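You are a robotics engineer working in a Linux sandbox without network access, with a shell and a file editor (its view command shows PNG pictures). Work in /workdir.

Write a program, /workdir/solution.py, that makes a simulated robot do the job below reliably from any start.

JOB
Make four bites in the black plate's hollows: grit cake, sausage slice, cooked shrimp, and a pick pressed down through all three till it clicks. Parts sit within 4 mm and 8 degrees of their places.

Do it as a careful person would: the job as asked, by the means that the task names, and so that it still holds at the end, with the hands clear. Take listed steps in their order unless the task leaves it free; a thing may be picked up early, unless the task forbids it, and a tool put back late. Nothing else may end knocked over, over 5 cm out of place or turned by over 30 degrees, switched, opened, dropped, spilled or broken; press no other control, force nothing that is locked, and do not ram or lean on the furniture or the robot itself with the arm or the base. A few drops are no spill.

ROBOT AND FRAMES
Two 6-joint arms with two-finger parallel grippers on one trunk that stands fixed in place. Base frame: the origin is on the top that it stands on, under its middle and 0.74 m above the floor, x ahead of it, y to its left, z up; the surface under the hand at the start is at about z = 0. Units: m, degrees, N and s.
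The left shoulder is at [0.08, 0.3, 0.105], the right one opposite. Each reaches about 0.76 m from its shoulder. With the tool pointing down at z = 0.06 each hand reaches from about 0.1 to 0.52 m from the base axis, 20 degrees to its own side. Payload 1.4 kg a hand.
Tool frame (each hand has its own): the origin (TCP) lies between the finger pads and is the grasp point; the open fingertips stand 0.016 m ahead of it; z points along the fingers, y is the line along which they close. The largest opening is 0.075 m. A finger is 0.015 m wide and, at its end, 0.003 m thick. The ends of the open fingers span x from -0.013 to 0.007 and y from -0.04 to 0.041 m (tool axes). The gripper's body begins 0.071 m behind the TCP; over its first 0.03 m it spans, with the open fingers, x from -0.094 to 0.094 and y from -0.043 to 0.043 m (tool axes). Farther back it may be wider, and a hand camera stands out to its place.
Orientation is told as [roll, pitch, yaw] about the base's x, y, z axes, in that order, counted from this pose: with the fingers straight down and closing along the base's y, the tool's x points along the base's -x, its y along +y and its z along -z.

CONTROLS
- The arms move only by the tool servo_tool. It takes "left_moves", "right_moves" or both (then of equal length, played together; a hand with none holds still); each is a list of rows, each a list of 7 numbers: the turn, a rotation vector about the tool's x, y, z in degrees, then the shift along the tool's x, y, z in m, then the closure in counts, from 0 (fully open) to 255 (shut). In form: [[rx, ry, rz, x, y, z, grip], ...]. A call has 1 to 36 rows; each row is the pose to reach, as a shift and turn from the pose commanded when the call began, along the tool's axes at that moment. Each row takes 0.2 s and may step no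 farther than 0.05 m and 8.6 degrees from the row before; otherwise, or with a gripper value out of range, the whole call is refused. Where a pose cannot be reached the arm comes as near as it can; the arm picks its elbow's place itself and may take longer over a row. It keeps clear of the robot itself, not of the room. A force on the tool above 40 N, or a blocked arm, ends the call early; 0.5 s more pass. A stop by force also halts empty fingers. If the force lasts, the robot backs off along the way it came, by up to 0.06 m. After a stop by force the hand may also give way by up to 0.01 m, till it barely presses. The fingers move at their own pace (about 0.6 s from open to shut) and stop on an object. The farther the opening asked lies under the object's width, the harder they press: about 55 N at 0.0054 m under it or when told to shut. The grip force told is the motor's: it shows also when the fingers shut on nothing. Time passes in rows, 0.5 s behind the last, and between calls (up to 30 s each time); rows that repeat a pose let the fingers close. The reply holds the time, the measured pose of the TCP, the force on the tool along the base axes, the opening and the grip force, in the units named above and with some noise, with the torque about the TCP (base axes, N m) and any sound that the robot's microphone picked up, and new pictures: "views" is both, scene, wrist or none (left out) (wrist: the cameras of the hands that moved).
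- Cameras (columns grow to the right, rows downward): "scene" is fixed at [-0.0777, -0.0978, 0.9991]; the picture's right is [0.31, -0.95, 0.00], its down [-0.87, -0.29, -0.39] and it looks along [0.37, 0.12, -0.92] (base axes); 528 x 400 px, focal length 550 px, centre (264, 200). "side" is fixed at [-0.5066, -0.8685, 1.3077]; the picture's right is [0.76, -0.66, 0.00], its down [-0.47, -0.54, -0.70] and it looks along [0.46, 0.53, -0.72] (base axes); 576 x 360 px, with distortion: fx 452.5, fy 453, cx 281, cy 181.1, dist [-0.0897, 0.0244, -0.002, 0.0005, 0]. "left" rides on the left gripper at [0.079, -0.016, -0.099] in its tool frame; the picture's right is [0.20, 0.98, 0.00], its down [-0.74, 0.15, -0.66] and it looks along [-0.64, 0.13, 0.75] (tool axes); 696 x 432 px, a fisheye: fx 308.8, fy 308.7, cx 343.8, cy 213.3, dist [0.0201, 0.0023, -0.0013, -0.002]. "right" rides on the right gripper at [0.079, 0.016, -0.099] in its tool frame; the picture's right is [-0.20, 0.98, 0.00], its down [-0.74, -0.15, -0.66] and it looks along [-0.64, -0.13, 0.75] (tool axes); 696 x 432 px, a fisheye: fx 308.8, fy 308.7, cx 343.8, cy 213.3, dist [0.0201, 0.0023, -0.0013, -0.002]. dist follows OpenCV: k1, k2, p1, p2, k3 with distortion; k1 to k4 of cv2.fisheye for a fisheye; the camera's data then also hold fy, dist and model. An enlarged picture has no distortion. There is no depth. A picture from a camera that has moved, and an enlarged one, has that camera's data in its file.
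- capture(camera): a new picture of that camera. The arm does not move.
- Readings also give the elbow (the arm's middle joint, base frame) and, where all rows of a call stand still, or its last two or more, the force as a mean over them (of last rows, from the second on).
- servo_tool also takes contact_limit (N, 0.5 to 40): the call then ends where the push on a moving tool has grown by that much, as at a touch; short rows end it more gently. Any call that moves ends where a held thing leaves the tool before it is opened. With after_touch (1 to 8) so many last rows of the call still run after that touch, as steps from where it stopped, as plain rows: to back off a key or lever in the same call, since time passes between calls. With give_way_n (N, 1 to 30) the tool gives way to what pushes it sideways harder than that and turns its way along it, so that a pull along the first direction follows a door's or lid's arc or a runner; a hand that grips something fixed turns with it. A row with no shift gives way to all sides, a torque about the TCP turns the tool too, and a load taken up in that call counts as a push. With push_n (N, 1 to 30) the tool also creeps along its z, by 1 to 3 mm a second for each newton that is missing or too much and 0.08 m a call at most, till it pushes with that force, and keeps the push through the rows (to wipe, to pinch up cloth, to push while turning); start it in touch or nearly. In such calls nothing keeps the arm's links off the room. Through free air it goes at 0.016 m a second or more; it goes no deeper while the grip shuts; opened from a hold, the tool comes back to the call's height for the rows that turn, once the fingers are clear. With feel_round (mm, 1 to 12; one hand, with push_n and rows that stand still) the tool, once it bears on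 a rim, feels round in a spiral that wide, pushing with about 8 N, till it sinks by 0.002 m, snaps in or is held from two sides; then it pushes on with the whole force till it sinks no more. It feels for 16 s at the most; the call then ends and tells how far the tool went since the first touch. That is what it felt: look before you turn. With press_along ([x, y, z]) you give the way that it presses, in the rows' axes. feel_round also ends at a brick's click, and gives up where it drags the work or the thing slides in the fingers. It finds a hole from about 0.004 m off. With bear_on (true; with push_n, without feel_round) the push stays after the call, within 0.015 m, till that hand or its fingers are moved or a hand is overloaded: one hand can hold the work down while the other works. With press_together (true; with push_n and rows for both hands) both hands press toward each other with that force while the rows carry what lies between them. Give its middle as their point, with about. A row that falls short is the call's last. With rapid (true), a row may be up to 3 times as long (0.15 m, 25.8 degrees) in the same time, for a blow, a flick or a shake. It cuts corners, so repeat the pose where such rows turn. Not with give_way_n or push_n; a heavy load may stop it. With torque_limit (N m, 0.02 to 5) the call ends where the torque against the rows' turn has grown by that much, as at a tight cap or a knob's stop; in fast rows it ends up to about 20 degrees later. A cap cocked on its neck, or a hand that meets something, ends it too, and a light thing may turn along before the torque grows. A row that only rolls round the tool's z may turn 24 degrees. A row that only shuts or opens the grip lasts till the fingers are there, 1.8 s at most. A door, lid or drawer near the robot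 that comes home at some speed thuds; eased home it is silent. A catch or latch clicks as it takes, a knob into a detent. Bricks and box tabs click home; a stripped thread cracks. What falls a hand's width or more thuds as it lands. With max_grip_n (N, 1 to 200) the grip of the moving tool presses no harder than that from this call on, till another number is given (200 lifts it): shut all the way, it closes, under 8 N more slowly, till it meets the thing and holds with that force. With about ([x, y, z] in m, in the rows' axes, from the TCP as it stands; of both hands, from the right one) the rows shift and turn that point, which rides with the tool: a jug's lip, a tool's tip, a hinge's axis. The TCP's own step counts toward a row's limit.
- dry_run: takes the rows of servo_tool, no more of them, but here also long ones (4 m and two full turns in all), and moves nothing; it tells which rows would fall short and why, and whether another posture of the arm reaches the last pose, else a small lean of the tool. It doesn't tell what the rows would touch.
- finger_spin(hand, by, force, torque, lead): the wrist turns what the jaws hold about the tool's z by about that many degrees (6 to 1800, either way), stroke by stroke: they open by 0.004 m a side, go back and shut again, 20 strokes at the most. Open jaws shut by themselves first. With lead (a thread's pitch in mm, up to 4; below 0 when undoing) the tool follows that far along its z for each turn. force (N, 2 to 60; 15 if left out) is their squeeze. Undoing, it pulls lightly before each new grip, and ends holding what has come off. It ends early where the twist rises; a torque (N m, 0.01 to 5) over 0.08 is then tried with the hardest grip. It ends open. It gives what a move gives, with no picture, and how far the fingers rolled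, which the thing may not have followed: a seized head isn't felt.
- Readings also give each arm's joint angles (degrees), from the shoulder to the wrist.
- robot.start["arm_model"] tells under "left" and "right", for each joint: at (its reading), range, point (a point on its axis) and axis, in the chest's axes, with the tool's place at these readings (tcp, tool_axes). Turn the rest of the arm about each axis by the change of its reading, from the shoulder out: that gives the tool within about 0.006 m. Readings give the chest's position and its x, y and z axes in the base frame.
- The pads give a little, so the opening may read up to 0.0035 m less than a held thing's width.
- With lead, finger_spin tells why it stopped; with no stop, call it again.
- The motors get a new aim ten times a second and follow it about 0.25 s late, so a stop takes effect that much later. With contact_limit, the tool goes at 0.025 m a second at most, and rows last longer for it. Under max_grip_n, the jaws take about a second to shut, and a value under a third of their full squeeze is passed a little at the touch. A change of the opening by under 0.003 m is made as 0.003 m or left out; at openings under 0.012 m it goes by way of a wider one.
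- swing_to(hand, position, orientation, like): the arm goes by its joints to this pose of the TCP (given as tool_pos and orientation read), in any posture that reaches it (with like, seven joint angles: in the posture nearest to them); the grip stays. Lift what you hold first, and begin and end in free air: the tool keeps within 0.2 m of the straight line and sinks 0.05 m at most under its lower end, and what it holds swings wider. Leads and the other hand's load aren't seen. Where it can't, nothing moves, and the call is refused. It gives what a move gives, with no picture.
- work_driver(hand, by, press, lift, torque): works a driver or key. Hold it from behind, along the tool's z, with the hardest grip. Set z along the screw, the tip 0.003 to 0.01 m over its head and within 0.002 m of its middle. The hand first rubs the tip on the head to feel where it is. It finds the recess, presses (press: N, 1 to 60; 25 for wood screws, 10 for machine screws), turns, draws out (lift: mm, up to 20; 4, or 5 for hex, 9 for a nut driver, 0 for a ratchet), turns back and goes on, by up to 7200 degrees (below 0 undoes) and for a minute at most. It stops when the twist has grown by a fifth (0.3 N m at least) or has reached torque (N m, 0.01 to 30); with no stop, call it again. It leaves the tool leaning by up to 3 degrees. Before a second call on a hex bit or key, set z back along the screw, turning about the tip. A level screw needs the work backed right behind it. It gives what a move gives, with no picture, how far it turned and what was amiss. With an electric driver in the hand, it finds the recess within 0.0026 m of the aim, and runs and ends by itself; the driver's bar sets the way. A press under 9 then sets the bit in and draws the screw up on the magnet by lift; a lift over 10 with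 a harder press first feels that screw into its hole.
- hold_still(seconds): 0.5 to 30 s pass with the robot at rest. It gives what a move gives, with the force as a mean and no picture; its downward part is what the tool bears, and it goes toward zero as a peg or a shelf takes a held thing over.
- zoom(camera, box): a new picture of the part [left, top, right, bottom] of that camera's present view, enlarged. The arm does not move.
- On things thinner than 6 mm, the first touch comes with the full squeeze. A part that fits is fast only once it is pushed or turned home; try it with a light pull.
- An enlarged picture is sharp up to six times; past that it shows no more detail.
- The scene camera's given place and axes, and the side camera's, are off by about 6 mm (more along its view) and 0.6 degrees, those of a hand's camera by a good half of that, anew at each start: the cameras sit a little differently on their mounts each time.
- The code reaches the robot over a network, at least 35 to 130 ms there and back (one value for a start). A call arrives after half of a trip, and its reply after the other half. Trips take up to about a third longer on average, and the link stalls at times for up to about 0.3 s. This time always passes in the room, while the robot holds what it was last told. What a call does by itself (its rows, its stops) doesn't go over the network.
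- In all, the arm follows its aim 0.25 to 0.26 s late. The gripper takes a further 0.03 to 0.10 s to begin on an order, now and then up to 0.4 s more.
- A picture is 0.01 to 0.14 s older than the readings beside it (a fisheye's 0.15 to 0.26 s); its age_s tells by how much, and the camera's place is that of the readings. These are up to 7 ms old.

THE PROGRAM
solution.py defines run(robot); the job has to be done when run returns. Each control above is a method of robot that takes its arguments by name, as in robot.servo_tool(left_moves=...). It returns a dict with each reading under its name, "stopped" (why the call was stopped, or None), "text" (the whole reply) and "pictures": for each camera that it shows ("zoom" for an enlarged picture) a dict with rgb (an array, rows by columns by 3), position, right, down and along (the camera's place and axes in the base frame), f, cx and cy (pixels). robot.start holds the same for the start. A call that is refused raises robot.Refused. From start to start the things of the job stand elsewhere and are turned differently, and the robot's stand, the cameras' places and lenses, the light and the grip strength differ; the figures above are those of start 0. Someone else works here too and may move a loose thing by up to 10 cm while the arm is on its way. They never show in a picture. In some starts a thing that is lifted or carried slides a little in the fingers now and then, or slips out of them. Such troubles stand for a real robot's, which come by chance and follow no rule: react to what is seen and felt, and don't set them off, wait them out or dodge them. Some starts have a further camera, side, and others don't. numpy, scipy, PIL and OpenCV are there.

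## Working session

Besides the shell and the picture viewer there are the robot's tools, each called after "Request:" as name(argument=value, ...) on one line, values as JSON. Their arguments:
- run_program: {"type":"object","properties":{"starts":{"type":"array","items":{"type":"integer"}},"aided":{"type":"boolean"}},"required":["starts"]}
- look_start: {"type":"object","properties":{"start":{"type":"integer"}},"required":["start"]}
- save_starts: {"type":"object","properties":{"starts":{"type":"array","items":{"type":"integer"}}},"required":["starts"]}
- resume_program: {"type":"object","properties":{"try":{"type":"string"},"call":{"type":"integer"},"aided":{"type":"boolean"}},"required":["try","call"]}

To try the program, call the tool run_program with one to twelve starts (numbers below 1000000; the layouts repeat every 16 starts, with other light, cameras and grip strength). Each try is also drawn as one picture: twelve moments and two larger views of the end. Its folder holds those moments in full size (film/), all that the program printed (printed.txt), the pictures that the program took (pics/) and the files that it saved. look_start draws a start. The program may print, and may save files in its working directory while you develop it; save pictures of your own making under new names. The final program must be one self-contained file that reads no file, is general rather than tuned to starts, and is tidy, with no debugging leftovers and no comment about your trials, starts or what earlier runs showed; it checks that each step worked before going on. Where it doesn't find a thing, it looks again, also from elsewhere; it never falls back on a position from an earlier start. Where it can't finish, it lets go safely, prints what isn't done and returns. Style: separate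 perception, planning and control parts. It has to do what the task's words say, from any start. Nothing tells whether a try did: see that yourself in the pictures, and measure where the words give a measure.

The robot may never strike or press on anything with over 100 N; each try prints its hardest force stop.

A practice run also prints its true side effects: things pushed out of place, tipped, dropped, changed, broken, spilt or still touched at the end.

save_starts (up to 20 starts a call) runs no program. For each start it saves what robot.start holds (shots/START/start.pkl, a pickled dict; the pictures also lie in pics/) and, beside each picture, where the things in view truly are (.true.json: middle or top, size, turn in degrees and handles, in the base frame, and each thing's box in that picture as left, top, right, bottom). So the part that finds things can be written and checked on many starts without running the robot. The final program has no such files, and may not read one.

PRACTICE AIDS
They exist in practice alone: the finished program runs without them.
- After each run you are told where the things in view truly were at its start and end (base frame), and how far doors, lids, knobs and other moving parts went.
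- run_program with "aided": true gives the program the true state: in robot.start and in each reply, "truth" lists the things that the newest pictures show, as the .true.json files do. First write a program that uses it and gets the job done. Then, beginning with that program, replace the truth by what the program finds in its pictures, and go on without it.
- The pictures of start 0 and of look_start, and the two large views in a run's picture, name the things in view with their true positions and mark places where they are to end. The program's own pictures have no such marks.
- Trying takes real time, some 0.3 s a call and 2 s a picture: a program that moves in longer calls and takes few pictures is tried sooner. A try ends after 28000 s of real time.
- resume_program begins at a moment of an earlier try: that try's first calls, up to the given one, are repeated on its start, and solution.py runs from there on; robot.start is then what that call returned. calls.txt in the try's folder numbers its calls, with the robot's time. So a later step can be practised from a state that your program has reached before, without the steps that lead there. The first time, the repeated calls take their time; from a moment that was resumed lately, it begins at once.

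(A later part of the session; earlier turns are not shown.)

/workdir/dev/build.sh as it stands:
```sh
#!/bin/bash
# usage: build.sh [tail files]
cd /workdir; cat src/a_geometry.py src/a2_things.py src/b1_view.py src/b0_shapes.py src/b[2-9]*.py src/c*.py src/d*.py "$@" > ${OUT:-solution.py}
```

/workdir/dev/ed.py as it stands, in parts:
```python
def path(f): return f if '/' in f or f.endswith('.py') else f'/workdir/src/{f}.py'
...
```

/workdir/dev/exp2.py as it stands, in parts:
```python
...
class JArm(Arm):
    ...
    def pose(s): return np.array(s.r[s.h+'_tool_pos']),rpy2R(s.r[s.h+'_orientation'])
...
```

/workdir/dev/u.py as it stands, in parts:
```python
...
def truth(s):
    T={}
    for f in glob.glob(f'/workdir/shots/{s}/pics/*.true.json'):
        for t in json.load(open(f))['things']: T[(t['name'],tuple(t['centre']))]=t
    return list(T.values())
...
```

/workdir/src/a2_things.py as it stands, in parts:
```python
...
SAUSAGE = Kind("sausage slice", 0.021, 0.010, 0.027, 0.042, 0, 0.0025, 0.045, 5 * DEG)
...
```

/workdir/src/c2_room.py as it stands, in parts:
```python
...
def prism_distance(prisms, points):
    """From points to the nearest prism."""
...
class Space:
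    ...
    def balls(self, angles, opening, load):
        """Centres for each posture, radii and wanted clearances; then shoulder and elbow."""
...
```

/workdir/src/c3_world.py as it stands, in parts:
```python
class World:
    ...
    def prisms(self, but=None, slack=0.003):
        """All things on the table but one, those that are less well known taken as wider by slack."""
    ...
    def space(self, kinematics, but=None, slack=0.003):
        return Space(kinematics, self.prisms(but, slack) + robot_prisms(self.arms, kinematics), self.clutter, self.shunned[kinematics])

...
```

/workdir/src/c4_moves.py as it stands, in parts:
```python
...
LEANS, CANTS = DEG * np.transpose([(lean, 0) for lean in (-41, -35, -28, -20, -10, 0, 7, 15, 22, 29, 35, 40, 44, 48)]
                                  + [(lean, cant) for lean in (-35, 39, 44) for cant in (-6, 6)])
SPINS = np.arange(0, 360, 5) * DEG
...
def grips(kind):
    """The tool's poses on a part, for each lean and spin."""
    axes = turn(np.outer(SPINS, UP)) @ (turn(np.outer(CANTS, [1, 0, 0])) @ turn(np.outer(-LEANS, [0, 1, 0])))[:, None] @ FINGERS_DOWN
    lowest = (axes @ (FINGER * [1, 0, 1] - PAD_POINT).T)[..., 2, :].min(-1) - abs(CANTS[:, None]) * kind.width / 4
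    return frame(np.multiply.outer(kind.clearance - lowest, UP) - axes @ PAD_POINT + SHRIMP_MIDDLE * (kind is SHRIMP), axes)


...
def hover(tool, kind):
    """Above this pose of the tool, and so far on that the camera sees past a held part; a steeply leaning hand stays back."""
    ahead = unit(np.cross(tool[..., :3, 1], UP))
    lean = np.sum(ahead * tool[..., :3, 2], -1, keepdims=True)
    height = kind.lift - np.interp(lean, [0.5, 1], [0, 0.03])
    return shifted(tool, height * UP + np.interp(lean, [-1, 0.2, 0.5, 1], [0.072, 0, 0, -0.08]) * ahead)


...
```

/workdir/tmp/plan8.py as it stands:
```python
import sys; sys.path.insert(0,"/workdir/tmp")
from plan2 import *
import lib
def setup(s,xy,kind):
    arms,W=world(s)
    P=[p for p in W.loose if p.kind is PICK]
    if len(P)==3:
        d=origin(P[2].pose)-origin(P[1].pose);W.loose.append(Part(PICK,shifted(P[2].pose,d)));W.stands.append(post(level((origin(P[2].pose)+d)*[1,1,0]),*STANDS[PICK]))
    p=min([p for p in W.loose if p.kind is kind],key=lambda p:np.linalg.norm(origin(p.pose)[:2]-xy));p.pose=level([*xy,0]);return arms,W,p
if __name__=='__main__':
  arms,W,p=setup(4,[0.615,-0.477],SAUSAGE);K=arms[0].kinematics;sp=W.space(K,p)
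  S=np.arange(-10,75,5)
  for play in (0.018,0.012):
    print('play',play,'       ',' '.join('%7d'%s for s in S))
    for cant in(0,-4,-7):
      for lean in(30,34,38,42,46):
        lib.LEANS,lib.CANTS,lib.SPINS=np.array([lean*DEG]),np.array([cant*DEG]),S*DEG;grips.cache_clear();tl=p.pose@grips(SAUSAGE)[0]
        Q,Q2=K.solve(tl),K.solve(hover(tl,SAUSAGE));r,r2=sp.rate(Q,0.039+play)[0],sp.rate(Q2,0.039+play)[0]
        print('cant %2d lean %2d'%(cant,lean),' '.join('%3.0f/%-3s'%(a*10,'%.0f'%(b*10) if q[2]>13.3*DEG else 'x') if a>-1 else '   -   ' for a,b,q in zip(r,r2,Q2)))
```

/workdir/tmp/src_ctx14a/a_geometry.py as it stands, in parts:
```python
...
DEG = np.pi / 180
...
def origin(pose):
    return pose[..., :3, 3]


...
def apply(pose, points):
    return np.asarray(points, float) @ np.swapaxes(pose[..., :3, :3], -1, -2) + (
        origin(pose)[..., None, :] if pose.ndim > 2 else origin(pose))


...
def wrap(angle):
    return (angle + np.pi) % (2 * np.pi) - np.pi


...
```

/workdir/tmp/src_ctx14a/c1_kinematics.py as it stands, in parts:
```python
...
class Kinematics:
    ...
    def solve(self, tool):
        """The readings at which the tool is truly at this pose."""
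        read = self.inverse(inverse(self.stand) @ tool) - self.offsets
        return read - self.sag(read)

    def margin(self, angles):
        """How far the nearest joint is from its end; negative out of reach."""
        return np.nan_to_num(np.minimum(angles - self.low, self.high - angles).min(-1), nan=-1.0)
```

```bash
cd /workdir && cat src/c3_world.py src/a2_things.py src/a_geometry.py
```

```text
class World:
    """What is known of the table, in the scene camera's reckoning. A bite's parts have their poses in its hollow's frame."""

    def __init__(self, arms):
        self.arms = arms
        self.plate, self.card, self.clutter = None, None, None
        self.loose, self.stands, self.spots = [], [], []
        self.bites = [[] for _ in HOLLOWS]
        self.shunned = {arm: [] for arm in arms}
        self.retakes = Counter()

    def site(self, hollow):
        return self.plate @ frame(HOLLOWS[hollow])

    def stack(self, hollow):
        return [Part(part.kind, self.site(hollow) @ part.pose) for part in self.bites[hollow]]

    def placed(self):
        return [part for hollow in range(len(HOLLOWS)) for part in self.stack(hollow)]

    def lacking(self, kind):
        return [hollow for hollow, bite in enumerate(self.bites) if len(bite) <= KINDS.index(kind)]

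    def short_of(self, kind):
        return sum(part.kind is kind for part in self.loose) < len(self.lacking(kind))

    def next_step(self):
        """The kind of part that the card asks for next and the hollows that it may go to; None when all is done."""
        for kind, hollows in STEPS:
            waiting = [hollow for hollow in self.lacking(kind) if hollow in hollows]
            if waiting:
                return kind, waiting
        return None

    def beyond_plate(self, points):
        local = apply(inverse(self.plate), points)
        return rounded_box(local[..., 0], local[..., 1], *PLATE_SIZE[:2] / 2, PLATE_CORNER)

    def on_plate(self, part):
        return self.beyond_plate(origin(part.pose)) < 0.7 * part.kind.radius

    def ground(self, points, kind):
        """The height of what a part of this kind would lie on at these points; minus infinity for the table."""
        spots = frame(points)
        in_hollow = np.min([apart(spots, self.site(hollow)) for hollow in range(len(HOLLOWS))], axis=0) < HOLLOW_RADIUS
        heights = np.where(self.beyond_plate(points) < 0, origin(self.plate)[2] + np.where(in_hollow, CAKE.seat, PLATE_SIZE[2]), -np.inf)
        for part in self.placed() + self.loose:
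            if KINDS.index(part.kind) < KINDS.index(kind):
                heights = np.where(apart(spots, part.pose) < part.kind.radius, np.maximum(heights, origin(part.pose)[2] + part.kind.height), heights)
        return heights

    def laid(self, part, eye):
        """The pose of a part that was seen from eye, moved along that line of sight until it lies on something."""
        kind, top = part.kind, apply(part.pose, part.kind.height * UP)
        underside = np.vstack([ring(share * kind.radius, 0, 24) for share in (0.3, 0.6, 0.92)])

        def at(height, slope=(0, 0)):
            place = top + (top - eye) * (height + kind.height - top[2]) / (top - eye)[2]
            return frame(place, turn([slope[1], -slope[0], 0])) @ level(-kind.height * UP, heading(part.pose))

        for height in np.arange(0.045, 0.002, -0.001):
            ground = self.ground(origin(at(height)) + underside, kind)
            if ground.max() >= height:
                *slope, middle = linprog(UP, -(underside + UP), -ground.clip(0), bounds=[(-0.7, 0.7)] * 2 + [(0, None)]).x
                if middle >= height:
                    return at(min(middle, height + 0.001), slope)
        return at(np.clip(origin(part.pose)[2], -0.001, TRAY_FLOOR + 0.001))

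    def strays(self):
        """The loose parts on the plate, topmost first."""
        return sorted(filter(self.on_plate, self.loose), key=lambda part: -origin(part.pose)[2])

    def move_plate(self, pose):
        for part in self.strays():
            part.pose = pose @ inverse(self.plate) @ part.pose
        self.plate = pose

    def accept(self, part, hollow):
        """A loose part that sits well becomes the top of that bite. Tells whether it did."""
        if not self.sits_well(part, hollow):
            return False
        self.loose.remove(part)
        self.bites[hollow].append(Part(part.kind, inverse(self.site(hollow)) @ part.pose))
        return True

    def sits_well(self, part, hollow):
        """Whether a part lies safely within the job's limits, and so that a pick will pass. The margin shrinks with each retake."""
        goal, more = self.goal(part.kind, hollow), min(self.retakes[part.kind, hollow], 3)
        if part.kind in (CAKE, PICK):
            return apart(part.pose, goal) < 0.0027 + 0.0004 * more
        return apart(part.pose, self.site(hollow)) < 0.0027 + 0.0003 * more and apart(part.pose, goal) < 0.002 + 0.0005 * more and (
            part.kind is SAUSAGE or abs(wrap(heading(part.pose) - heading(goal))) < (5 + 0.7 * more) * DEG)

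    def goal(self, kind, hollow):
        """A pick goes over the holes beneath it; a slice half way between the cake's hole and the hollow's middle."""
        holes = [origin(part.pose) for part in self.bites[hollow][:2]]
        marks = {PICK: holes, SAUSAGE: [*holes[:1], UP]}.get(kind) or [UP]
        return self.site(hollow) @ level([*np.mean(marks, axis=0)[:2], kind.seat], SHRIMP_TURN)

    def prisms(self, but=None, slack=0.003):
        """All things on the table but one, those that are less well known taken as wider by slack."""
        card = self.card @ frame(axes=turn([0, CARD_LEAN, 0])) @ frame([0.1, 0, 0])
        prisms = [block(card, 0.2 + 2 * slack, CARD_WIDTH + 2 * slack, CARD_LENGTH),
                  block(self.card @ frame([WALL_BEHIND_CARD + 0.5, 0, 0]), 1, 3, 1),
                  block(self.plate, *PLATE_SIZE, PLATE_CORNER), *self.stands]
        prisms += [post(part.pose, part.kind.radius + slack, part.kind.height) for part in self.loose if part is not but]
        return prisms + [post(part.pose, part.kind.radius, part.kind.height) for part in self.placed()]

    def in_sight(self, part, eye):
        """Whether nothing of the parked robot stands between eye and a part."""
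        return prism_distance(robot_prisms(self.arms), np.linspace(origin(part.pose), eye, 50)).min() > 0.04

    def behind_card(self, part, eye):
        """Whether the line of sight meets the recipe card, whose drawings look like parts."""
        return prism_distance(self.prisms(slack=0)[:1], np.linspace(origin(part.pose), eye, 50)).min() < 0

    def space(self, kinematics, but=None, slack=0.003):
        return Space(kinematics, self.prisms(but, slack) + robot_prisms(self.arms, kinematics), self.clutter, self.shunned[kinematics])

    def map_table(self, tops):
        """Notes the holder and tray, the clutter and the free spots from top views, of which the first is the newest."""
        bare = tops[0].bare()
        self.stands = [stand for stand in self.stands if not sample(np.uint8(bare), TopView.cells(origin(stand.pose)[None]), 0)]
        for part in self.loose:
            foot = level(origin(part.pose) * [1, 1, 0])
            if part.kind in STANDS and not self.on_plate(part) and all(apart(foot, stand.pose) > 0.01 for stand in self.stands):
                self.stands.append(post(foot, *STANDS[part.kind]))
        distance = prism_distance(self.prisms() + robot_prisms(self.arms), tops[0].points)
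        clear = np.uint8((distance < 0.045) | np.any([top.bare() for top in tops], axis=0) | ~np.any([top.seen for top in tops], axis=0))
        outside, inside = (cv2.distanceTransform(mask, cv2.DIST_L2, 5) for mask in (clear, 1 - clear))
        self.clutter = np.minimum(outside - inside, 1000) * TopView.STEP
        free = np.minimum(cv2.distanceTransform(np.uint8(bare), cv2.DIST_L2, 5) * TopView.STEP, distance)
        between_arms = (abs(tops[0].points[..., 1]) < 0.3) & (abs(tops[0].points[..., 0] - 0.25) < 0.2)
        self.spots = [origin(pose) for pose, _ in tops[0].peaks([free * between_arms], 0.04, 0.07)]


@dataclass(frozen=True)
class Kind:
    name: str
    radius: float
    height: float
    seat: float  # the height of its underside in a finished bite
    width: float  # the opening at which the fingers touch it
    force: float  # with which the fingers shut on it, in N; 0 where shutting may dent it
    clearance: float  # of the fingertips over its underside
    lift: float  # how far it goes straight up and down
    lean: float  # of the hand, where there is a choice


CAKE = Kind("grit cake", 0.026, 0.020, 0.007, 0.0495, 2.5, 0.008, 0.045, 5 * DEG)
SAUSAGE = Kind("sausage slice", 0.021, 0.010, 0.027, 0.042, 0, 0.0025, 0.045, 5 * DEG)
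SHRIMP = Kind("shrimp", 0.022, 0.015, 0.037, 0.0408, 0, 0.002, 0.045, 5 * DEG)
PICK = Kind("pick", 0.007, 0.078, 0.011, 0.013, 40, 0.059, 0.056, 15 * DEG)
KINDS = (CAKE, SAUSAGE, SHRIMP, PICK)

# The recipe card's steps: which part goes into which hollows, counted from the left.
STEPS = [(CAKE, (0, 1, 2, 3)), *[(kind, hollows) for hollows in ((0,), (1, 2, 3)) for kind in KINDS[1:]]]
SHRIMP_MIDDLE, SHRIMP_WIDTH = np.array([0.0008, 0.0019, 0]), 0.041  # between fingers that just touch it
SHRIMP_TURN = 119 * DEG  # of its open side from the plate's x, as the card draws it

PLATE_SIZE = np.array([0.324, 0.092, 0.012])
PLATE_CORNER = 0.0203
HOLLOWS = np.array([[x, 0, 0] for x in (-0.117, -0.039, 0.039, 0.117)])  # the plate's x points to the robot's right
HOLLOW_RADIUS = 0.0295
HOLE_RADIUS = 0.0033
TRAY_FLOOR, HOLDER_FLOOR = 0.004, 0.005
STANDS = {SHRIMP: (0.05, 0.0), PICK: (0.032, 0.03)}  # radius and height of the piece of tray or holder under one part
PICK_HEAD = 0.069  # its middle, from the tip
CARD_WIDTH, CARD_LENGTH, CARD_LEAN = 0.42, 0.297, 32 * DEG
WALL_BEHIND_CARD = 0.19

FULL_OPENING = 0.075
FINGERS_DOWN = np.diag([-1.0, 1.0, -1.0])
PAD_POINT = np.array([-0.001, 0, 0.012])  # in tool axes; it meets a held part's axis


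@dataclass(eq=False)
class Part:
    kind: Kind
    pose: np.ndarray
    score: float = 0.0
"""Builds four shrimp and grit bites on the black plate.

The file has four parts: geometry (poses, sizes), perception (pictures to poses), planning (grasps
and routes) and control (the arms and the steps of the job). Lengths are in metres and angles in
radians. A pose is a 4 x 4 matrix; a part's pose lies in the middle of its underside.
"""
import contextlib
import copy
import functools
import itertools
import re
from collections import Counter, namedtuple
from dataclasses import dataclass

import cv2
import numpy as np
from scipy.ndimage import gaussian_filter1d
from scipy.optimize import least_squares, linear_sum_assignment, linprog
from scipy.sparse.csgraph import dijkstra
from scipy.spatial.transform import Rotation

# ======================================================================================== geometry

DEG = np.pi / 180
UP = np.array([0.0, 0.0, 1.0])


def unit(vectors):
    return vectors / (np.linalg.norm(vectors, axis=-1, keepdims=True) + 1e-12)


def turn(vector):
    """Rotation matrices for rotation vectors."""
    vector = np.array(vector, float)
    return Rotation.from_rotvec(vector.reshape(-1, 3)).as_matrix().reshape(vector.shape + (3,))


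def turn_vector(matrix):
    """Rotation vectors for rotation matrices or poses."""
    matrix = np.array(matrix[..., :3, :3])
    return Rotation.from_matrix(matrix.reshape(-1, 3, 3)).as_rotvec().reshape(matrix.shape[:-1])


def unwound(vectors):
    """A series of rotation vectors that goes on past a half turn without a jump."""
    series = [np.zeros(3)]
    for vector in vectors:
        series.append(min(vector, vector - 2 * np.pi * unit(vector), key=lambda other: np.linalg.norm(other - series[-1])))
    return np.array(series[1:])


def frame(position=(0, 0, 0), axes=np.eye(3)):
    position, axes = np.asarray(position, float), np.asarray(axes, float)
    pose = np.zeros(np.broadcast_shapes(position.shape[:-1], axes.shape[:-2]) + (4, 4))
    pose[..., :3, :3], pose[..., :3, 3], pose[..., 3, 3] = axes, position, 1
    return pose


def level(position, yaw=0.0):
    """An upright pose."""
    return frame(position, turn(np.multiply.outer(yaw, UP)))


def inverse(pose):
    return np.linalg.inv(pose)


def origin(pose):
    return pose[..., :3, 3]


def heading(pose):
    return np.arctan2(pose[..., 1, 0] - pose[..., 0, 1], pose[..., 0, 0] + pose[..., 1, 1])


def tilt(pose):
    return np.arccos(np.clip(pose[..., 2, 2], -1, 1))


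def apply(pose, points):
    return np.asarray(points, float) @ np.swapaxes(pose[..., :3, :3], -1, -2) + (
        origin(pose)[..., None, :] if pose.ndim > 2 else origin(pose))


def shifted(pose, shift):
    return frame(origin(pose) + shift, pose[..., :3, :3])


def nudged(pose, step):
    """The pose shifted by step[:3] and turned about its origin by step[3:], both in base axes."""
    return frame(origin(pose) + step[..., :3], turn(step[..., 3:]) @ pose[..., :3, :3])


def difference(pose, other):
    """The step that nudges other to pose."""
    spin = turn_vector(pose[..., :3, :3] @ np.swapaxes(other[..., :3, :3], -1, -2))
    return np.concatenate([origin(pose) - origin(other), spin], -1)


def apart(pose, other):
    """Distance as seen from above."""
    return np.linalg.norm((origin(pose) - origin(other))[..., :2], axis=-1)


def wrap(angle):
    return (angle + np.pi) % (2 * np.pi) - np.pi


def ring(radius, height, count=48):
    angles = np.arange(count) * 2 * np.pi / count
    return np.column_stack([radius * np.cos(angles), radius * np.sin(angles), np.full(count, height)])
```

```bash
cd /workdir && dev/build.sh && cat dev/lib.py && cat tmp/keep1.py && cat tmp/plan2.py | head -40 && cat > tmp/near10.py <<'E'
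import sys; sys.path.insert(0,"/workdir/tmp")
from plan8 import *
xy=np.array([0.132,-0.38])
arms,W,p=setup(11,xy,SAUSAGE)
K=arms[0].kinematics;sp=W.space(K,p);print(K.base,apply(K.stand,K.base))
def why(Q):
    ce,ra,wa,(sh,el)=sp.balls(Q[None],0.0565,())
    dd=np.array([(prism_distance([pr],ce)-ra)[0] for pr in sp.prisms]+[(ce[0,:,2]-ra)])
    up=(el-sh)[0];fs=ce[0]-sh[0];share=np.clip(fs@up/(up@up),0,1);d=np.linalg.norm(fs-share[:,None]*up,axis=1)-0.04-ra;d[-4:]=1
    dd=np.vstack([dd,d]);k=np.unravel_index((dd/wa).argmin(),dd.shape)
    nm='table' if k[0]==len(sp.prisms) else 'upper' if k[0]==len(sp.prisms)+1 else str(origin(sp.prisms[k[0]].pose).round(2).tolist())
    return 'b%d %s %.0fmm'%(k[1],nm,dd[k]*1000)
for i in range(4):
  for j in range(72):
    s=wrap(SPINS[j]+48*DEG)/DEG
    if not -35<s<90 or j%2: continue
    tl=p.pose@grips(SAUSAGE)[i,j];Q=K.solve(np.array([tl,hover(tl,SAUSAGE)]))
    if np.isnan(Q).any(): print('nan');continue
    print(round(LEANS[i]/DEG),round(s),(Q/DEG).round().astype(int).tolist(),(K.margin(Q)/DEG).round(),why(Q[0]),'|',why(Q[1]))
E
python tmp/near10.py; python tmp/keep1.py
```

```text
import sys,os; sys.path.insert(0,'/workdir/dev')
import u,pickle,json,glob,time
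from u import wr,tile,shot,truth
for f in ['a_geometry','a2_things','b1_view','b0_shapes']+sorted(os.path.basename(f)[:-3] for p in('b[2-9]*','c*','d*') for f in glob.glob(f'/workdir/src/{p}.py')):
    exec(compile(open(f'/workdir/src/{f}.py').read(),f,'exec'))
def kind_of(t): return {'grit cake':CAKE,'sausage slice':SAUSAGE,'cooked shrimp':SHRIMP,'bamboo pick':PICK}.get(t['name'])
def plate_of(T):
    pl=[t for t in T if 'plate' in t['name']][0];return level([*pl['centre'][:2],0],(pl['yaw']%180-180)*DEG)
import sys; sys.path.insert(0,"/workdir/dev")
from lib import *
D=pickle.load(open('runs/062_start11/keep.pkl','rb'))
print(Counter(re.sub(r'[\d.]+','N',d[5])[:230] for d in D).most_common(6))
print([d[5] for d in D if 'short' in d[5]][:2])
tab={}
for cant,lean,spin,rs,Q,t in D:
    m=re.search(r'fall short: row (\d+)',t)
    if 'refused' in t: s=' ref'
    elif m:
        i=int(m[1])-3;s='%3.0f!'%(rs[i-1]*1e3) if i>0 else '  x '
    else: s='%3.0f '%(rs[-1]*1e3)
    tab[cant,lean,spin]=s
for cant in(0,-8,8):
    print('cant',cant,'  '+''.join('%4d'%s for s in list(range(-130,131,10))))
    for lean in range(-50,51,5 if cant==0 else 10):
        print('lean %4d'%lean,''.join(tab.get((cant,lean,s%360),'  . ') for s in range(-130,131,10)))
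import sys; sys.path.insert(0,"/workdir/dev")
from lib import *
def world(s):
    class R: start=shot(s)
    arms=[Arm(R,h) for h in('right','left')];W=World([a.kinematics for a in arms]);T=truth(s)+truth(s+16)+truth(s+32)
    for a in arms: a.kinematics.set_errors(USUAL_ERRORS[:6],USUAL_ERRORS[6:12])
    pl=[t for t in T if 'plate' in t['name']][0];W.plate=plate_of(T)
    pics=[shot(k)['pictures']['scene'] for k in(s,s+16,s+32)]+[pickle.load(open(f,'rb'))[1]['pic'] for f in glob.glob(f'runs/01[78]_start{s}/log.pkl')]
    cs=[]
    for p in pics:
        v=View(p);P=refine(v,PLATE_OUTLINE,find_plate(TopView(v,0.012))[0],spread(.01,.01,.01,3),(5,4,3,2)).pose;v.pose=W.plate@inverse(P)@v.pose
        cs.append(refine(v,CARD_SHAPE,find_card(TopView(v,0.0))[0],spread(.02,.0001,.01,3),(10,8,6,4,3)))
    W.card=max(cs,key=lambda c:c.support*(origin(c.pose)[0]>0.35)).pose;print([(origin(c.pose)[:2].round(3).tolist(),round(c.support,2)) for c in cs if c.support>0.6])
    for t in T:
        k=kind_of(t);p=level([*t['centre'][:2],t['foot_top_z'][0]],t['yaw']*DEG)
        if k and all(apart(p,q.pose)>0.02 for q in W.loose): W.loose.append(Part(k,p))
    W.stands=[post(level(origin(p.pose)*[1,1,0]),*STANDS[p.kind]) for p in W.loose if p.kind in STANDS]
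    return arms,W
if __name__=='__main__':
  for s in range(16):
    arms,W=world(s);pickle.dump((W.plate,W.card),open(f'tmp/card{s}.pkl','wb'));print(s,'card',origin(W.card)[:2].round(2),round(heading(W.card)/DEG),[sum(p.kind is k for p in W.loose) for k in KINDS])
    for p in W.loose:
        c=[(posture_costs(W.space(a.kinematics,p),p.pose@grips(p.kind),p.kind,PLAY_TO_TAKE)+grip_costs(p.kind)) for a in arms];i=np.argmin([x.min() for x in c]);
        if c[i].min()>1.5:
            a=min(arms,key=lambda a:np.linalg.norm(origin(p.pose)-a.kinematics.base)) if np.isinf(c[i].min()) else arms[i];K=a.kinematics;sp=W.space(K,p);tl=(p.pose@grips(p.kind)).reshape(-1,4,4)
            Q=K.solve(tl);Q2=K.solve(hover(tl,p.kind));room=np.minimum(sp.rate(Q,p.kind.width+PLAY_TO_TAKE)[0],sp.rate(Q2,p.kind.width+PLAY_TO_TAKE)[0]);ease=np.minimum(K.margin(Q),K.margin(Q2))
            j=c[i].argmin() if np.isfinite(c[i].min()) else np.argmax(room+10*(ease>3*DEG))
            ce,ra,wa,_=sp.balls(Q[j][None],p.kind.width+PLAY_TO_TAKE,());d=(prism_distance(sp.prisms,ce)-ra)[0];b=np.argmin(d/wa)
            print('  ',p.kind.name[:4],origin(p.pose)[:2],a.name,'r %.3f'%np.linalg.norm(origin(p.pose)-K.base),'cost %.1f'%c[i].min(),'lean',round(LEANS[j//36]/DEG),'room %.2f'%room[j],'ease %.0f'%(ease[j]/DEG),(Q[j]/DEG).round(),'ball',b,ce[0,b].round(3),'%.4f'%d[b])
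[([0.544, -0.097], np.float64(0.94)), ([0.538, -0.098], np.float64(0.96)), ([0.544, -0.099], np.float64(0.91))]
[ 0.06 -0.3   0.  ] [ 0.06  -0.3   -0.001]
-41 48 [[-20, 20, 116, 84, -13, 15], [-16, 23, 99, 99, -11, 12]] [18.  3.] b32 [0.34, -0.4, 0.04] -42mm | b26 [0.29, -0.4, 0.04] -24mm
-41 58 [[-14, 18, 119, 83, -16, 18], [-9, 20, 102, 97, -13, 15]] [19.  4.] b24 [0.24, -0.41, 0.02] -32mm | b20 [0.24, -0.41, 0.04] -15mm
-41 68 [[-8, 16, 122, 81, -18, 22], [-2, 18, 106, 96, -15, 17]] [21.  6.] b24 [0.24, -0.41, 0.02] -32mm | b23 [0.29, -0.4, 0.04] -5mm
-41 78 [[-2, 14, 125, 79, -20, 25], [5, 15, 110, 94, -16, 20]] [23.  7.] b24 [0.24, -0.41, 0.02] -15mm | b22 [0.24, -0.41, 0.04] 15mm
-41 88 [[5, 11, 128, 77, -22, 28], [12, 12, 114, 93, -18, 22]] [25.  9.] b23 [0.24, -0.41, 0.02] -7mm | b31 upper 21mm
-41 -32 [[-66, 22, 113, 86, 8, -11], [-68, 24, 96, 100, 7, -9]] [16.  1.] b24 table -2mm | b24 table 43mm
-41 -22 [[-60, 23, 112, 87, 6, -8], [-62, 26, 94, 101, 5, -7]] [15.  1.] b24 table -2mm | b9 [0.24, -0.41, 0.04] 39mm
-41 -12 [[-55, 24, 111, 87, 3, -5], [-55, 26, 93, 102, 2, -4]] [15. -0.] b10 [0.24, -0.41, 0.02] -10mm | b9 [0.24, -0.41, 0.04] 21mm
-41 -2 [[-49, 24, 110, 87, 0, -1], [-49, 27, 93, 102, 0, -1]] [14. -0.] b11 [0.24, -0.41, 0.02] -28mm | b9 [0.24, -0.41, 0.04] 8mm
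-41 8 [[-43, 24, 110, 87, -3, 2], [-42, 27, 93, 102, -2, 1]] [14. -0.] b11 [0.24, -0.41, 0.02] -32mm | b7 [0.24, -0.41, 0.04] -8mm
-41 18 [[-37, 23, 111, 87, -5, 5], [-36, 26, 94, 102, -4, 4]] [15.  0.] b12 [0.24, -0.41, 0.02] -31mm | b7 [0.24, -0.41, 0.04] -14mm
-41 28 [[-31, 23, 112, 86, -8, 8], [-29, 26, 95, 101, -7, 7]] [15.  1.] b26 [0.24, -0.41, 0.04] -39mm | b12 [0.29, -0.4, 0.04] -22mm
-41 38 [[-26, 22, 114, 85, -11, 12], [-23, 24, 97, 100, -9, 10]] [16.  2.] b26 [0.24, -0.41, 0.04] -42mm | b26 [0.29, -0.4, 0.04] -29mm
-35 48 [[-21, 14, 119, 81, -12, 17], [-17, 16, 103, 95, -10, 14]] [20.  7.] b32 [0.34, -0.4, 0.04] -28mm | b25 [0.29, -0.4, 0.04] -17mm
-35 58 [[-15, 12, 121, 80, -14, 21], [-11, 14, 106, 94, -12, 17]] [22.  8.] b24 [0.24, -0.41, 0.02] -21mm | b24 [0.29, -0.4, 0.04] -23mm
-35 68 [[-9, 9, 124, 79, -17, 25], [-4, 11, 109, 93, -14, 20]] [23.  9.] b24 [0.24, -0.41, 0.02] -21mm | b24 [0.29, -0.4, 0.04] -2mm
-35 78 [[-3, 7, 127, 77, -19, 28], [3, 8, 113, 92, -15, 23]] [24. 10.] b24 [0.24, -0.41, 0.02] -16mm | b22 [0.24, -0.41, 0.04] 15mm
-35 88 [[3, 3, 131, 76, -21, 32], [10, 5, 116, 91, -17, 25]] [26. 11.] b23 [0.24, -0.41, 0.02] -0mm | b31 upper 22mm
-35 -32 [[-66, 15, 116, 83, 8, -12], [-68, 18, 100, 97, 6, -11]] [19.  5.] b17 [0.06, -0.3, 0.03] 2mm | b31 upper 42mm
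-35 -22 [[-60, 17, 115, 84, 5, -9], [-61, 19, 98, 97, 4, -8]] [18.  4.] b10 [0.24, -0.41, 0.02] 3mm | b9 [0.24, -0.41, 0.04] 34mm
-35 -12 [[-54, 17, 114, 84, 3, -5], [-55, 20, 97, 98, 2, -4]] [18.  4.] b11 [0.24, -0.41, 0.02] -9mm | b9 [0.24, -0.41, 0.04] 20mm
-35 -2 [[-49, 18, 113, 84, 0, -1], [-49, 20, 97, 98, 0, -1]] [17.  4.] b11 [0.24, -0.41, 0.02] -21mm | b9 [0.24, -0.41, 0.04] 11mm
-35 8 [[-43, 18, 114, 84, -2, 2], [-43, 20, 97, 98, -2, 2]] [17.  4.] b11 [0.24, -0.41, 0.04] -22mm | b7 [0.24, -0.41, 0.04] -8mm
-35 18 [[-38, 17, 114, 84, -5, 6], [-36, 20, 98, 98, -4, 5]] [18.  4.] b12 [0.24, -0.41, 0.04] -23mm | b11 [0.29, -0.4, 0.04] -21mm
-35 28 [[-32, 16, 115, 83, -7, 10], [-30, 19, 99, 97, -6, 8]] [18.  5.] b26 [0.24, -0.41, 0.04] -34mm | b12 [0.29, -0.4, 0.04] -23mm
-35 38 [[-26, 15, 117, 83, -10, 13], [-24, 18, 101, 96, -8, 11]] [19.  6.] b26 [0.24, -0.41, 0.04] -37mm | b26 [0.29, -0.4, 0.04] -18mm
-28 48 [[-22, 6, 122, 79, -11, 20], [-19, 8, 108, 91, -9, 16]] [23. 10.] b26 [0.24, -0.41, 0.04] -22mm | b21 [0.24, -0.41, 0.04] -8mm
-28 58 [[-17, 4, 124, 78, -13, 24], [-12, 6, 110, 91, -11, 20]] [24. 11.] b24 [0.24, -0.41, 0.04] -19mm | b21 [0.24, -0.41, 0.04] -14mm
-28 68 [[-12, 2, 127, 77, -15, 28], [-6, 3, 113, 90, -12, 23]] [25. 12.] b24 [0.24, -0.41, 0.04] -16mm | b24 [0.29, -0.4, 0.04] -5mm
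-28 78 [[-6, -1, 130, 76, -16, 33], [0, 0, 116, 89, -14, 27]] [26. 13.] b24 [0.24, -0.41, 0.02] -8mm | b23 [0.24, -0.41, 0.04] 16mm
-28 88 [[-1, -5, 133, 75, -18, 37], [7, -3, 119, 89, -15, 30]] [27. 13.] b24 [0.24, -0.41, 0.02] 4mm | b31 upper 26mm
-28 -32 [[-64, 8, 120, 80, 7, -14], [-67, 10, 105, 92, 5, -12]] [22.  9.] b17 [0.06, -0.3, 0.03] -0mm | b31 upper 38mm
-28 -22 [[-59, 9, 119, 80, 4, -10], [-61, 11, 104, 93, 4, -9]] [21.  9.] b15 [0.06, -0.3, 0.03] 3mm | b9 [0.24, -0.41, 0.04] 32mm
-28 -12 [[-54, 10, 118, 81, 2, -6], [-55, 12, 103, 93, 2, -5]] [21.  8.] b11 [0.24, -0.41, 0.02] -6mm | b9 [0.24, -0.41, 0.04] 21mm
-28 -2 [[-49, 10, 117, 81, 0, -2], [-49, 13, 102, 93, 0, -2]] [21.  8.] b11 [0.24, -0.41, 0.04] -9mm | b10 [0.24, -0.41, 0.04] 7mm
-28 8 [[-43, 10, 118, 81, -2, 3], [-43, 13, 102, 93, -2, 2]] [21.  8.] b11 [0.24, -0.41, 0.04] -24mm | b8 [0.24, -0.41, 0.04] -6mm
-28 18 [[-38, 10, 118, 81, -4, 7], [-37, 12, 103, 93, -4, 6]] [21.  9.] b12 [0.24, -0.41, 0.04] -21mm | b8 [0.24, -0.41, 0.04] -16mm
-28 28 [[-33, 9, 119, 80, -7, 11], [-31, 11, 104, 93, -6, 9]] [22.  9.] b26 [0.24, -0.41, 0.04] -27mm | b12 [0.29, -0.4, 0.04] -14mm
-28 38 [[-28, 8, 120, 79, -9, 15], [-25, 10, 106, 92, -7, 13]] [22. 10.] b26 [0.24, -0.41, 0.04] -29mm | b26 [0.24, -0.41, 0.04] -8mm
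-20 48 [[-24, -3, 126, 76, -9, 23], [-21, -1, 113, 88, -7, 20]] [26. 14.] b26 [0.24, -0.41, 0.04] -13mm | b21 [0.24, -0.41, 0.04] -2mm
-20 58 [[-20, -5, 128, 75, -10, 28], [-15, -3, 115, 87, -9, 24]] [27. 15.] b24 [0.24, -0.41, 0.04] -17mm | b21 [0.24, -0.41, 0.04] -9mm
-20 68 [[-15, -7, 130, 75, -12, 33], [-10, -6, 117, 87, -10, 28]] [27. 15.] b24 [0.24, -0.41, 0.04] -19mm | b24 [0.29, -0.4, 0.04] 3mm
-20 78 [[-10, -10, 132, 74, -13, 38], [-4, -9, 120, 87, -11, 32]] [27. 15.] b24 [0.24, -0.41, 0.04] 0mm | b23 [0.24, -0.41, 0.04] 15mm
-20 88 [[-6, -14, 135, 74, -14, 44], [2, -13, 123, 87, -12, 36]] [26. 15.] b9 upper -3mm | b9 upper 15mm
-20 -32 [[-63, -1, 124, 76, 5, -16], [-65, 1, 111, 88, 4, -14]] [25. 14.] b17 [0.06, -0.3, 0.03] -2mm | b31 upper 33mm
-20 -22 [[-58, 0, 123, 77, 3, -12], [-59, 2, 110, 88, 3, -10]] [25. 13.] b17 [0.06, -0.3, 0.03] 3mm | b31 upper 27mm
-20 -12 [[-53, 1, 122, 77, 2, -7], [-54, 3, 109, 89, 1, -6]] [25. 13.] b31 upper -2mm | b10 [0.24, -0.41, 0.04] 20mm
-20 -2 [[-48, 1, 122, 77, 0, -2], [-48, 3, 108, 89, 0, -2]] [25. 13.] b11 [0.24, -0.41, 0.04] -12mm | b10 [0.24, -0.41, 0.04] 10mm
-20 8 [[-44, 1, 122, 77, -2, 3], [-43, 3, 109, 89, -2, 3]] [25. 13.] b11 [0.24, -0.41, 0.04] -24mm | b8 [0.24, -0.41, 0.04] -6mm
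-20 18 [[-39, 1, 123, 77, -4, 8], [-38, 3, 109, 89, -3, 7]] [25. 13.] b31 upper -17mm | b8 [0.24, -0.41, 0.04] -7mm
-20 28 [[-34, 0, 123, 77, -5, 13], [-32, 2, 110, 88, -5, 11]] [25. 13.] b26 [0.24, -0.41, 0.04] -17mm | b26 [0.24, -0.41, 0.04] 3mm
-20 38 [[-29, -1, 125, 76, -7, 18], [-26, 1, 111, 88, -6, 15]] [26. 14.] b26 [0.24, -0.41, 0.04] -18mm | b26 [0.24, -0.41, 0.04] 3mm
[("right hand would fall short: row N, N, N, N, N, N, N, N, N, N, N, N, N, N, N, N, N, N, N, N, N, N, N, N, N, N, N, N, N, N, N (row N: the arm would meet the robot's body; short by N m and N degrees; no clear posture reaches the las", 114), ("right hand would fall short: row N, N, N, N, N, N, N, N, N, N, N, N, N, N, N (row N: the arm would meet the robot's body; short by N m and N degrees; no clear posture reaches the last pose from here)", 66), ("right hand would fall short: row N, N, N, N, N, N, N, N, N, N, N, N, N, N, N, N (row N: the arm would meet the robot's body; short by N m and N degrees; no clear posture reaches the last pose from here)", 63), ('every row is in reach', 47), ("right hand would fall short: row N, N, N, N, N, N, N, N, N, N, N, N, N (row N: the arm would meet the robot's body; short by N m and N degrees; no clear posture reaches the last pose from here)", 45), ("right hand would fall short: row N, N, N, N, N, N, N, N, N, N, N, N, N, N (row N: the arm would meet the robot's body; short by N m and N degrees; no clear posture reaches the last pose from here)", 42)]
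["right hand would fall short: row 33 (row 33: the arm would meet the robot's body; short by 0.005 m and 0.0 degrees; no clear posture reaches the last pose from here; it does with the tool turned by [-3.0, 15.0, 0.0] degrees about the base axes)", "right hand would fall short: row 31, 32, 33 (row 31: the arm would meet the robot's body; short by 0.005 m and 0.0 degrees; no clear posture reaches the last pose from here; it does with the tool turned by [-6.0, 14.0, 0.0] degrees about the base axes)"]
cant 0   -130-120-110-100 -90 -80 -70 -60 -50 -40 -30 -20 -10   0  10  20  30  40  50  60  70  80  90 100 110 120 130
lean  -50   x   x 167!155!146!134!125!116!110!104! 95! 89! 83! 80  80  80  80  80  80  83! 89! 95! 98! 98!101!113!125!
lean  -45   x   x 167!155!146!137!128!119!110!104! 98! 92! 83! 80  80  80  80  80  86! 89! 95! 95! 95! 92!104!113!125!
lean  -40   x   x 167!155!146!137!128!119!113!107!101! 92! 86! 80  80  83! 86! 89! 92! 95! 98! 95! 92! 98!104!113!128!
lean  -35   x   x 167!155!146!134!128!122!113!107!101! 95! 89! 86! 89! 92! 95! 98!101!101! 98! 92! 95!104!107!116!128!
lean  -30   x   x 167!155!143!134!128!122!116!110!104! 98! 92! 95!101!104!104!107!107!101! 98! 89!101!107!110!119!131!
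lean  -25   x   x 167!155!143!134!128!125!119!110!104!101! 98!107!113!113!113!116!110!104! 92! 98!104!110!113!122!131!
lean  -20   x   x 167!155!140!134!128!125!122!113!107!101!107!119!125!125!125!122!116!101! 95!104!107!110!116!125!137!
lean  -15   x   x 167!152!137!131!128!125!122!116!110!104!116!131!137!134!134!128!116! 98!101!107!110!113!119!128!143!
lean  -10   x   x 167!152!137!131!128!125!125!119!113!107!125!140!146!143!140!131!113! 98!107!110!113!116!122!134!149!
lean   -5 170!170!161!152!140!131!125!125!125!122!116!113!137!152!155!152!149!134!113!104!110!113!113!119!125!137!152!
lean    0 149!155!152!146!137!131!125!125!128!125!119!125!146!164!167!164!155!134!116!110!113!116!116!122!128!140!155!
lean    5   x 143!146!143!137!131!125!125!128!128!125!134!158!  x   x   x 161!137!116!116!119!116!122!128!128!140!  x 
lean   10   . 137!137!137!134!128!125!125!128!128!128!143!  x   x   x   x 170!146!113!119!119!119!128!128!128!140!  . 
lean   15   .   . 128!131!131!128!125!125!128!131!131!149!  x   x   x   x   x 143!119!122!122!125!131!131!128!  .   . 
lean   20   .   .   . 128!128!125!125!128!128!134!134!155!  x   x   x   x   x 137!122!125!122!131!134!134!  .   .   . 
lean   25   .   .   . 131 125!125!125!128!128!137!137!155!  x   x   x   x   x 122!125!125!131!137!137!134!  .   .   . 
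lean   30   .   .   .   . 119 122!125!128!128!140!143!152!  x   x   x   x   x   x 146!128!140!143!140!  .   .   .   . 
lean   35   .   .   .   .   . 119!122!128!128!140!146!149!  x   x   x   x   x   x   x 140!146!146!  .   .   .   .   . 
lean   40   .   .   .   .   .   . 122!125!131!143!152!152!  x   x   x   x   x   x   x 149!155!  .   .   .   .   .   . 
lean   45   .   .   .   .   .   .   . 125!131!143!155!158!  x   .   x   x   x   x   x 161!  .   .   .   .   .   .   . 
lean   50   .   .   .   .   .   .   .   . 128!143!161!167!  x   .   x   x   x   x 161!  .   .   .   .   .   .   .   . 
cant -8   -130-120-110-100 -90 -80 -70 -60 -50 -40 -30 -20 -10   0  10  20  30  40  50  60  70  80  90 100 110 120 130
lean  -50   x   x 167!152!140!128!119!113!107!104! 98! 92! 86! 80  80  80  80  80  83! 95!104!113!119!122!119!122!134!
lean  -40   x   x 164!149!137!128!119!113!107!104!101! 95! 89! 83! 80  83! 92! 95!104!113!116!116!113!110!113!122!143!
lean  -30   x   x 164!149!134!125!119!116!110!104!101! 98! 92! 86! 95!107!113!116!122!125!119!110!104!110!113!134!143!
lean  -20   x   x 161!146!131!125!119!116!113!110!104!101! 95!104!122!131!134!137!134!125!113!107!113!113!125!137!146!
lean  -10 167!164!155!143!131!125!119!116!113!113!107!104!107!128!146!152!152!149!137!116!110!116!116!125!134!140!158!
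lean    0 140!140!140!137!128!122!119!116!116!116!113!110!131!155!170!170!170!158!137!113!119!122!125!134!137!149!  x 
lean   10   x 125!125!128!125!119!116!116!116!119!119!119!155!  x   x   x   x 164!134!122!125!128!137!140!140!  .   . 
lean   20   .   . 113!116!119!116!116!119!119!122!125!134!  x   x   x   x   x 158!125!128!131!143!146!143!  .   .   . 
lean   30   .   .   .   . 110!113!116!122!125!125!131!131!  x   x   x   x   x   x   x 134!149!155!  .   .   .   .   . 
lean   40   .   .   .   .   . 125 113!122!125!128!137!140!  x   x   x   x   x   x   x 158!164!  .   .   .   .   .   . 
lean   50   .   .   .   .   .   .   . 128 122!128!149!155!  x   x   .   x   x   x   x   .   .   .   .   .   .   .   . 
cant 8   -130-120-110-100 -90 -80 -70 -60 -50 -40 -30 -20 -10   0  10  20  30  40  50  60  70  80  90 100 110 120 130
lean  -50   x   x   x 161!152!140!131!119!110!104! 95! 89! 80  80  80  80  80  80  80  80  80  80  80  83! 95!104!122!
lean  -40   x   x   x 161!152!146!134!125!116!107!101! 92! 86! 80  80  80  80  80  80  80  80  80  86! 95!101!107!122!
lean  -30   x   x   x 161!152!146!137!131!122!113!104! 98! 98! 98! 95! 95! 95! 92! 86! 80  80  86! 95!101!107!113!122!
lean  -20   x   x   x 161!152!143!140!134!128!119!110!113!119!122!119!116!110!101! 92! 80  89! 98!101!104!110!119!134!
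lean  -10   x   x   x 161!149!140!137!137!134!125!119!125!140!143!140!134!125!107! 86! 95!101!104!104!107!113!125!140!
lean    0   x 170!167!158!146!137!137!137!137!134!125!140!161!167!161!152!137!110! 98!104!107!107!107!113!116!125!143!
lean   10   .   . 149!149!143!137!134!137!140!140!137!161!  x   x   x   x 146!122!110!113!113!110!116!119!119!125!  x 
lean   20   .   .   . 137!137!134!134!134!143!146!143!  x   x   x   x   x 158!113!119!119!116!122!122!122!119!  .   . 
lean   30   .   .   .   .   . 131!131!134!143!152!152!170!  x   x   x   x 167!170!122!122!128!131!131!  .   .   .   . 
lean   40   .   .   .   .   .   . 131 134!143!155!161!164!  x   x   x   x   x   x   x 137!143!140!  .   .   .   .   . 
lean   50   .   .   .   .   .   .   .   . 137!155!  x   x   .   x   x   x   x   x 152!155!  .   .   .   .   .   .   . 
```

```bash
cd /workdir && ls shots/11/ shots/11/pics; python - <<'E'
import sys; sys.path.insert(0,"/workdir/dev")
from lib import *
for s in (11,27,43):
    for t in truth(s):
        if t['centre'][1]<-0.25 and t['centre'][0]<0.45: print(s,{k:t[k] for k in t if k in('name','centre','size','yaw','foot_top_z')})
E
grep -n "def " dev/u.py
```

```text
shots/11/:
pics
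start.pkl

shots/11/pics:
000_left.json
000_left.png
000_left.true.json
000_right.json
000_right.png
000_right.true.json
000_scene.json
000_scene.png
000_scene.true.json
000_side.json
000_side.png
000_side.true.json
11 {'name': 'sausage slice', 'centre': [0.132, -0.38, 0.005], 'size': [0.042, 0.04, 0.01], 'yaw': 30.0, 'foot_top_z': [0.0, 0.01]}
11 {'name': 'sausage slice', 'centre': [0.43, -0.505, 0.005], 'size': [0.042, 0.04, 0.01], 'yaw': 161.0, 'foot_top_z': [0.0, 0.01]}
11 {'name': 'bamboo pick', 'centre': [0.243, -0.406, 0.044], 'size': [0.014, 0.014, 0.078], 'yaw': -88.0, 'foot_top_z': [0.005, 0.083]}
11 {'name': 'bamboo pick', 'centre': [0.289, -0.404, 0.044], 'size': [0.014, 0.014, 0.078], 'yaw': -88.0, 'foot_top_z': [0.005, 0.083]}
11 {'name': 'bamboo pick', 'centre': [0.335, -0.403, 0.044], 'size': [0.014, 0.014, 0.078], 'yaw': -88.0, 'foot_top_z': [0.005, 0.083]}
27 {'name': 'sausage slice', 'centre': [0.132, -0.38, 0.005], 'size': [0.042, 0.04, 0.01], 'yaw': 30.0, 'foot_top_z': [0.0, 0.01]}
27 {'name': 'sausage slice', 'centre': [0.43, -0.505, 0.005], 'size': [0.042, 0.04, 0.01], 'yaw': 161.0, 'foot_top_z': [0.0, 0.01]}
27 {'name': 'bamboo pick', 'centre': [0.243, -0.406, 0.044], 'size': [0.014, 0.014, 0.078], 'yaw': -88.0, 'foot_top_z': [0.005, 0.083]}
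27 {'name': 'bamboo pick', 'centre': [0.289, -0.404, 0.044], 'size': [0.014, 0.014, 0.078], 'yaw': -88.0, 'foot_top_z': [0.005, 0.083]}
27 {'name': 'bamboo pick', 'centre': [0.335, -0.403, 0.044], 'size': [0.014, 0.014, 0.078], 'yaw': -88.0, 'foot_top_z': [0.005, 0.083]}
43 {'name': 'sausage slice', 'centre': [0.132, -0.38, 0.005], 'size': [0.042, 0.04, 0.01], 'yaw': 30.0, 'foot_top_z': [0.0, 0.01]}
43 {'name': 'sausage slice', 'centre': [0.43, -0.505, 0.005], 'size': [0.042, 0.04, 0.01], 'yaw': 161.0, 'foot_top_z': [0.0, 0.01]}
43 {'name': 'bamboo pick', 'centre': [0.243, -0.406, 0.044], 'size': [0.014, 0.014, 0.078], 'yaw': -88.0, 'foot_top_z': [0.005, 0.083]}
43 {'name': 'bamboo pick', 'centre': [0.289, -0.404, 0.044], 'size': [0.014, 0.014, 0.078], 'yaw': -88.0, 'foot_top_z': [0.005, 0.083]}
43 {'name': 'bamboo pick', 'centre': [0.335, -0.403, 0.044], 'size': [0.014, 0.014, 0.078], 'yaw': -88.0, 'foot_top_z': [0.005, 0.083]}
4:def load(f):
7:def rect(pic,c,yaw,w,h,z,res):
12:def wr(f,im): cv2.imwrite(f,np.ascontiguousarray(im[...,::-1]) if im.ndim==3 else im)
15:    def __init__(s,start,h):
18:    def fk(s,q):
26:    def ik(s,p,R,q):
35:def truth(s):
40:def shot(s): return pickle.load(open(f'/workdir/shots/{s}/start.pkl','rb'))
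41:def tile(ims,n):
```

Request:
look_start(start=11)

```text
clock: 0.0
left_tool_pos: [0.3958, 0.2952, 0.1221]
left_orientation: [-0.6, 1.0, 0.2]
left_ft_force: [1.2, -0.7, -0.4]
left_wrist_torque: [-0.04, 0.02, -0.01]
left_opening: 0.075
left_grasp_force: 0.0
left_joint angles: [0.5, 25.1, 0.0, 74.6, 81.2, 89.4, 0.7]
left_elbow: [0.192, 0.2987, 0.344]
right_tool_pos: [0.2029, -0.5202, 0.1197]
right_orientation: [0.0, 0.4, -0.3]
right_ft_force: [0.5, 0.6, -0.2]
right_wrist_torque: [-0.01, -0.02, 0.0]
right_opening: 0.075
right_grasp_force: 0.0
right_joint angles: [-49.6, 3.9, 0.0, 101.9, 74.4, 90.3, -49.2]
right_elbow: [0.0848, -0.3289, 0.368]
chest position: [0.0001, -0.0, 0.105]
chest axes: [[1.0, 0.0, 0.0], [0.0, 1.0, 0.0], [0.0, 0.0, 1.0]]
pictures: runs/063_start11/pics/000_scene.png, runs/063_start11/pics/000_right.png, runs/063_start11/pics/000_left.png, runs/063_start11/pics/000_side.png
```

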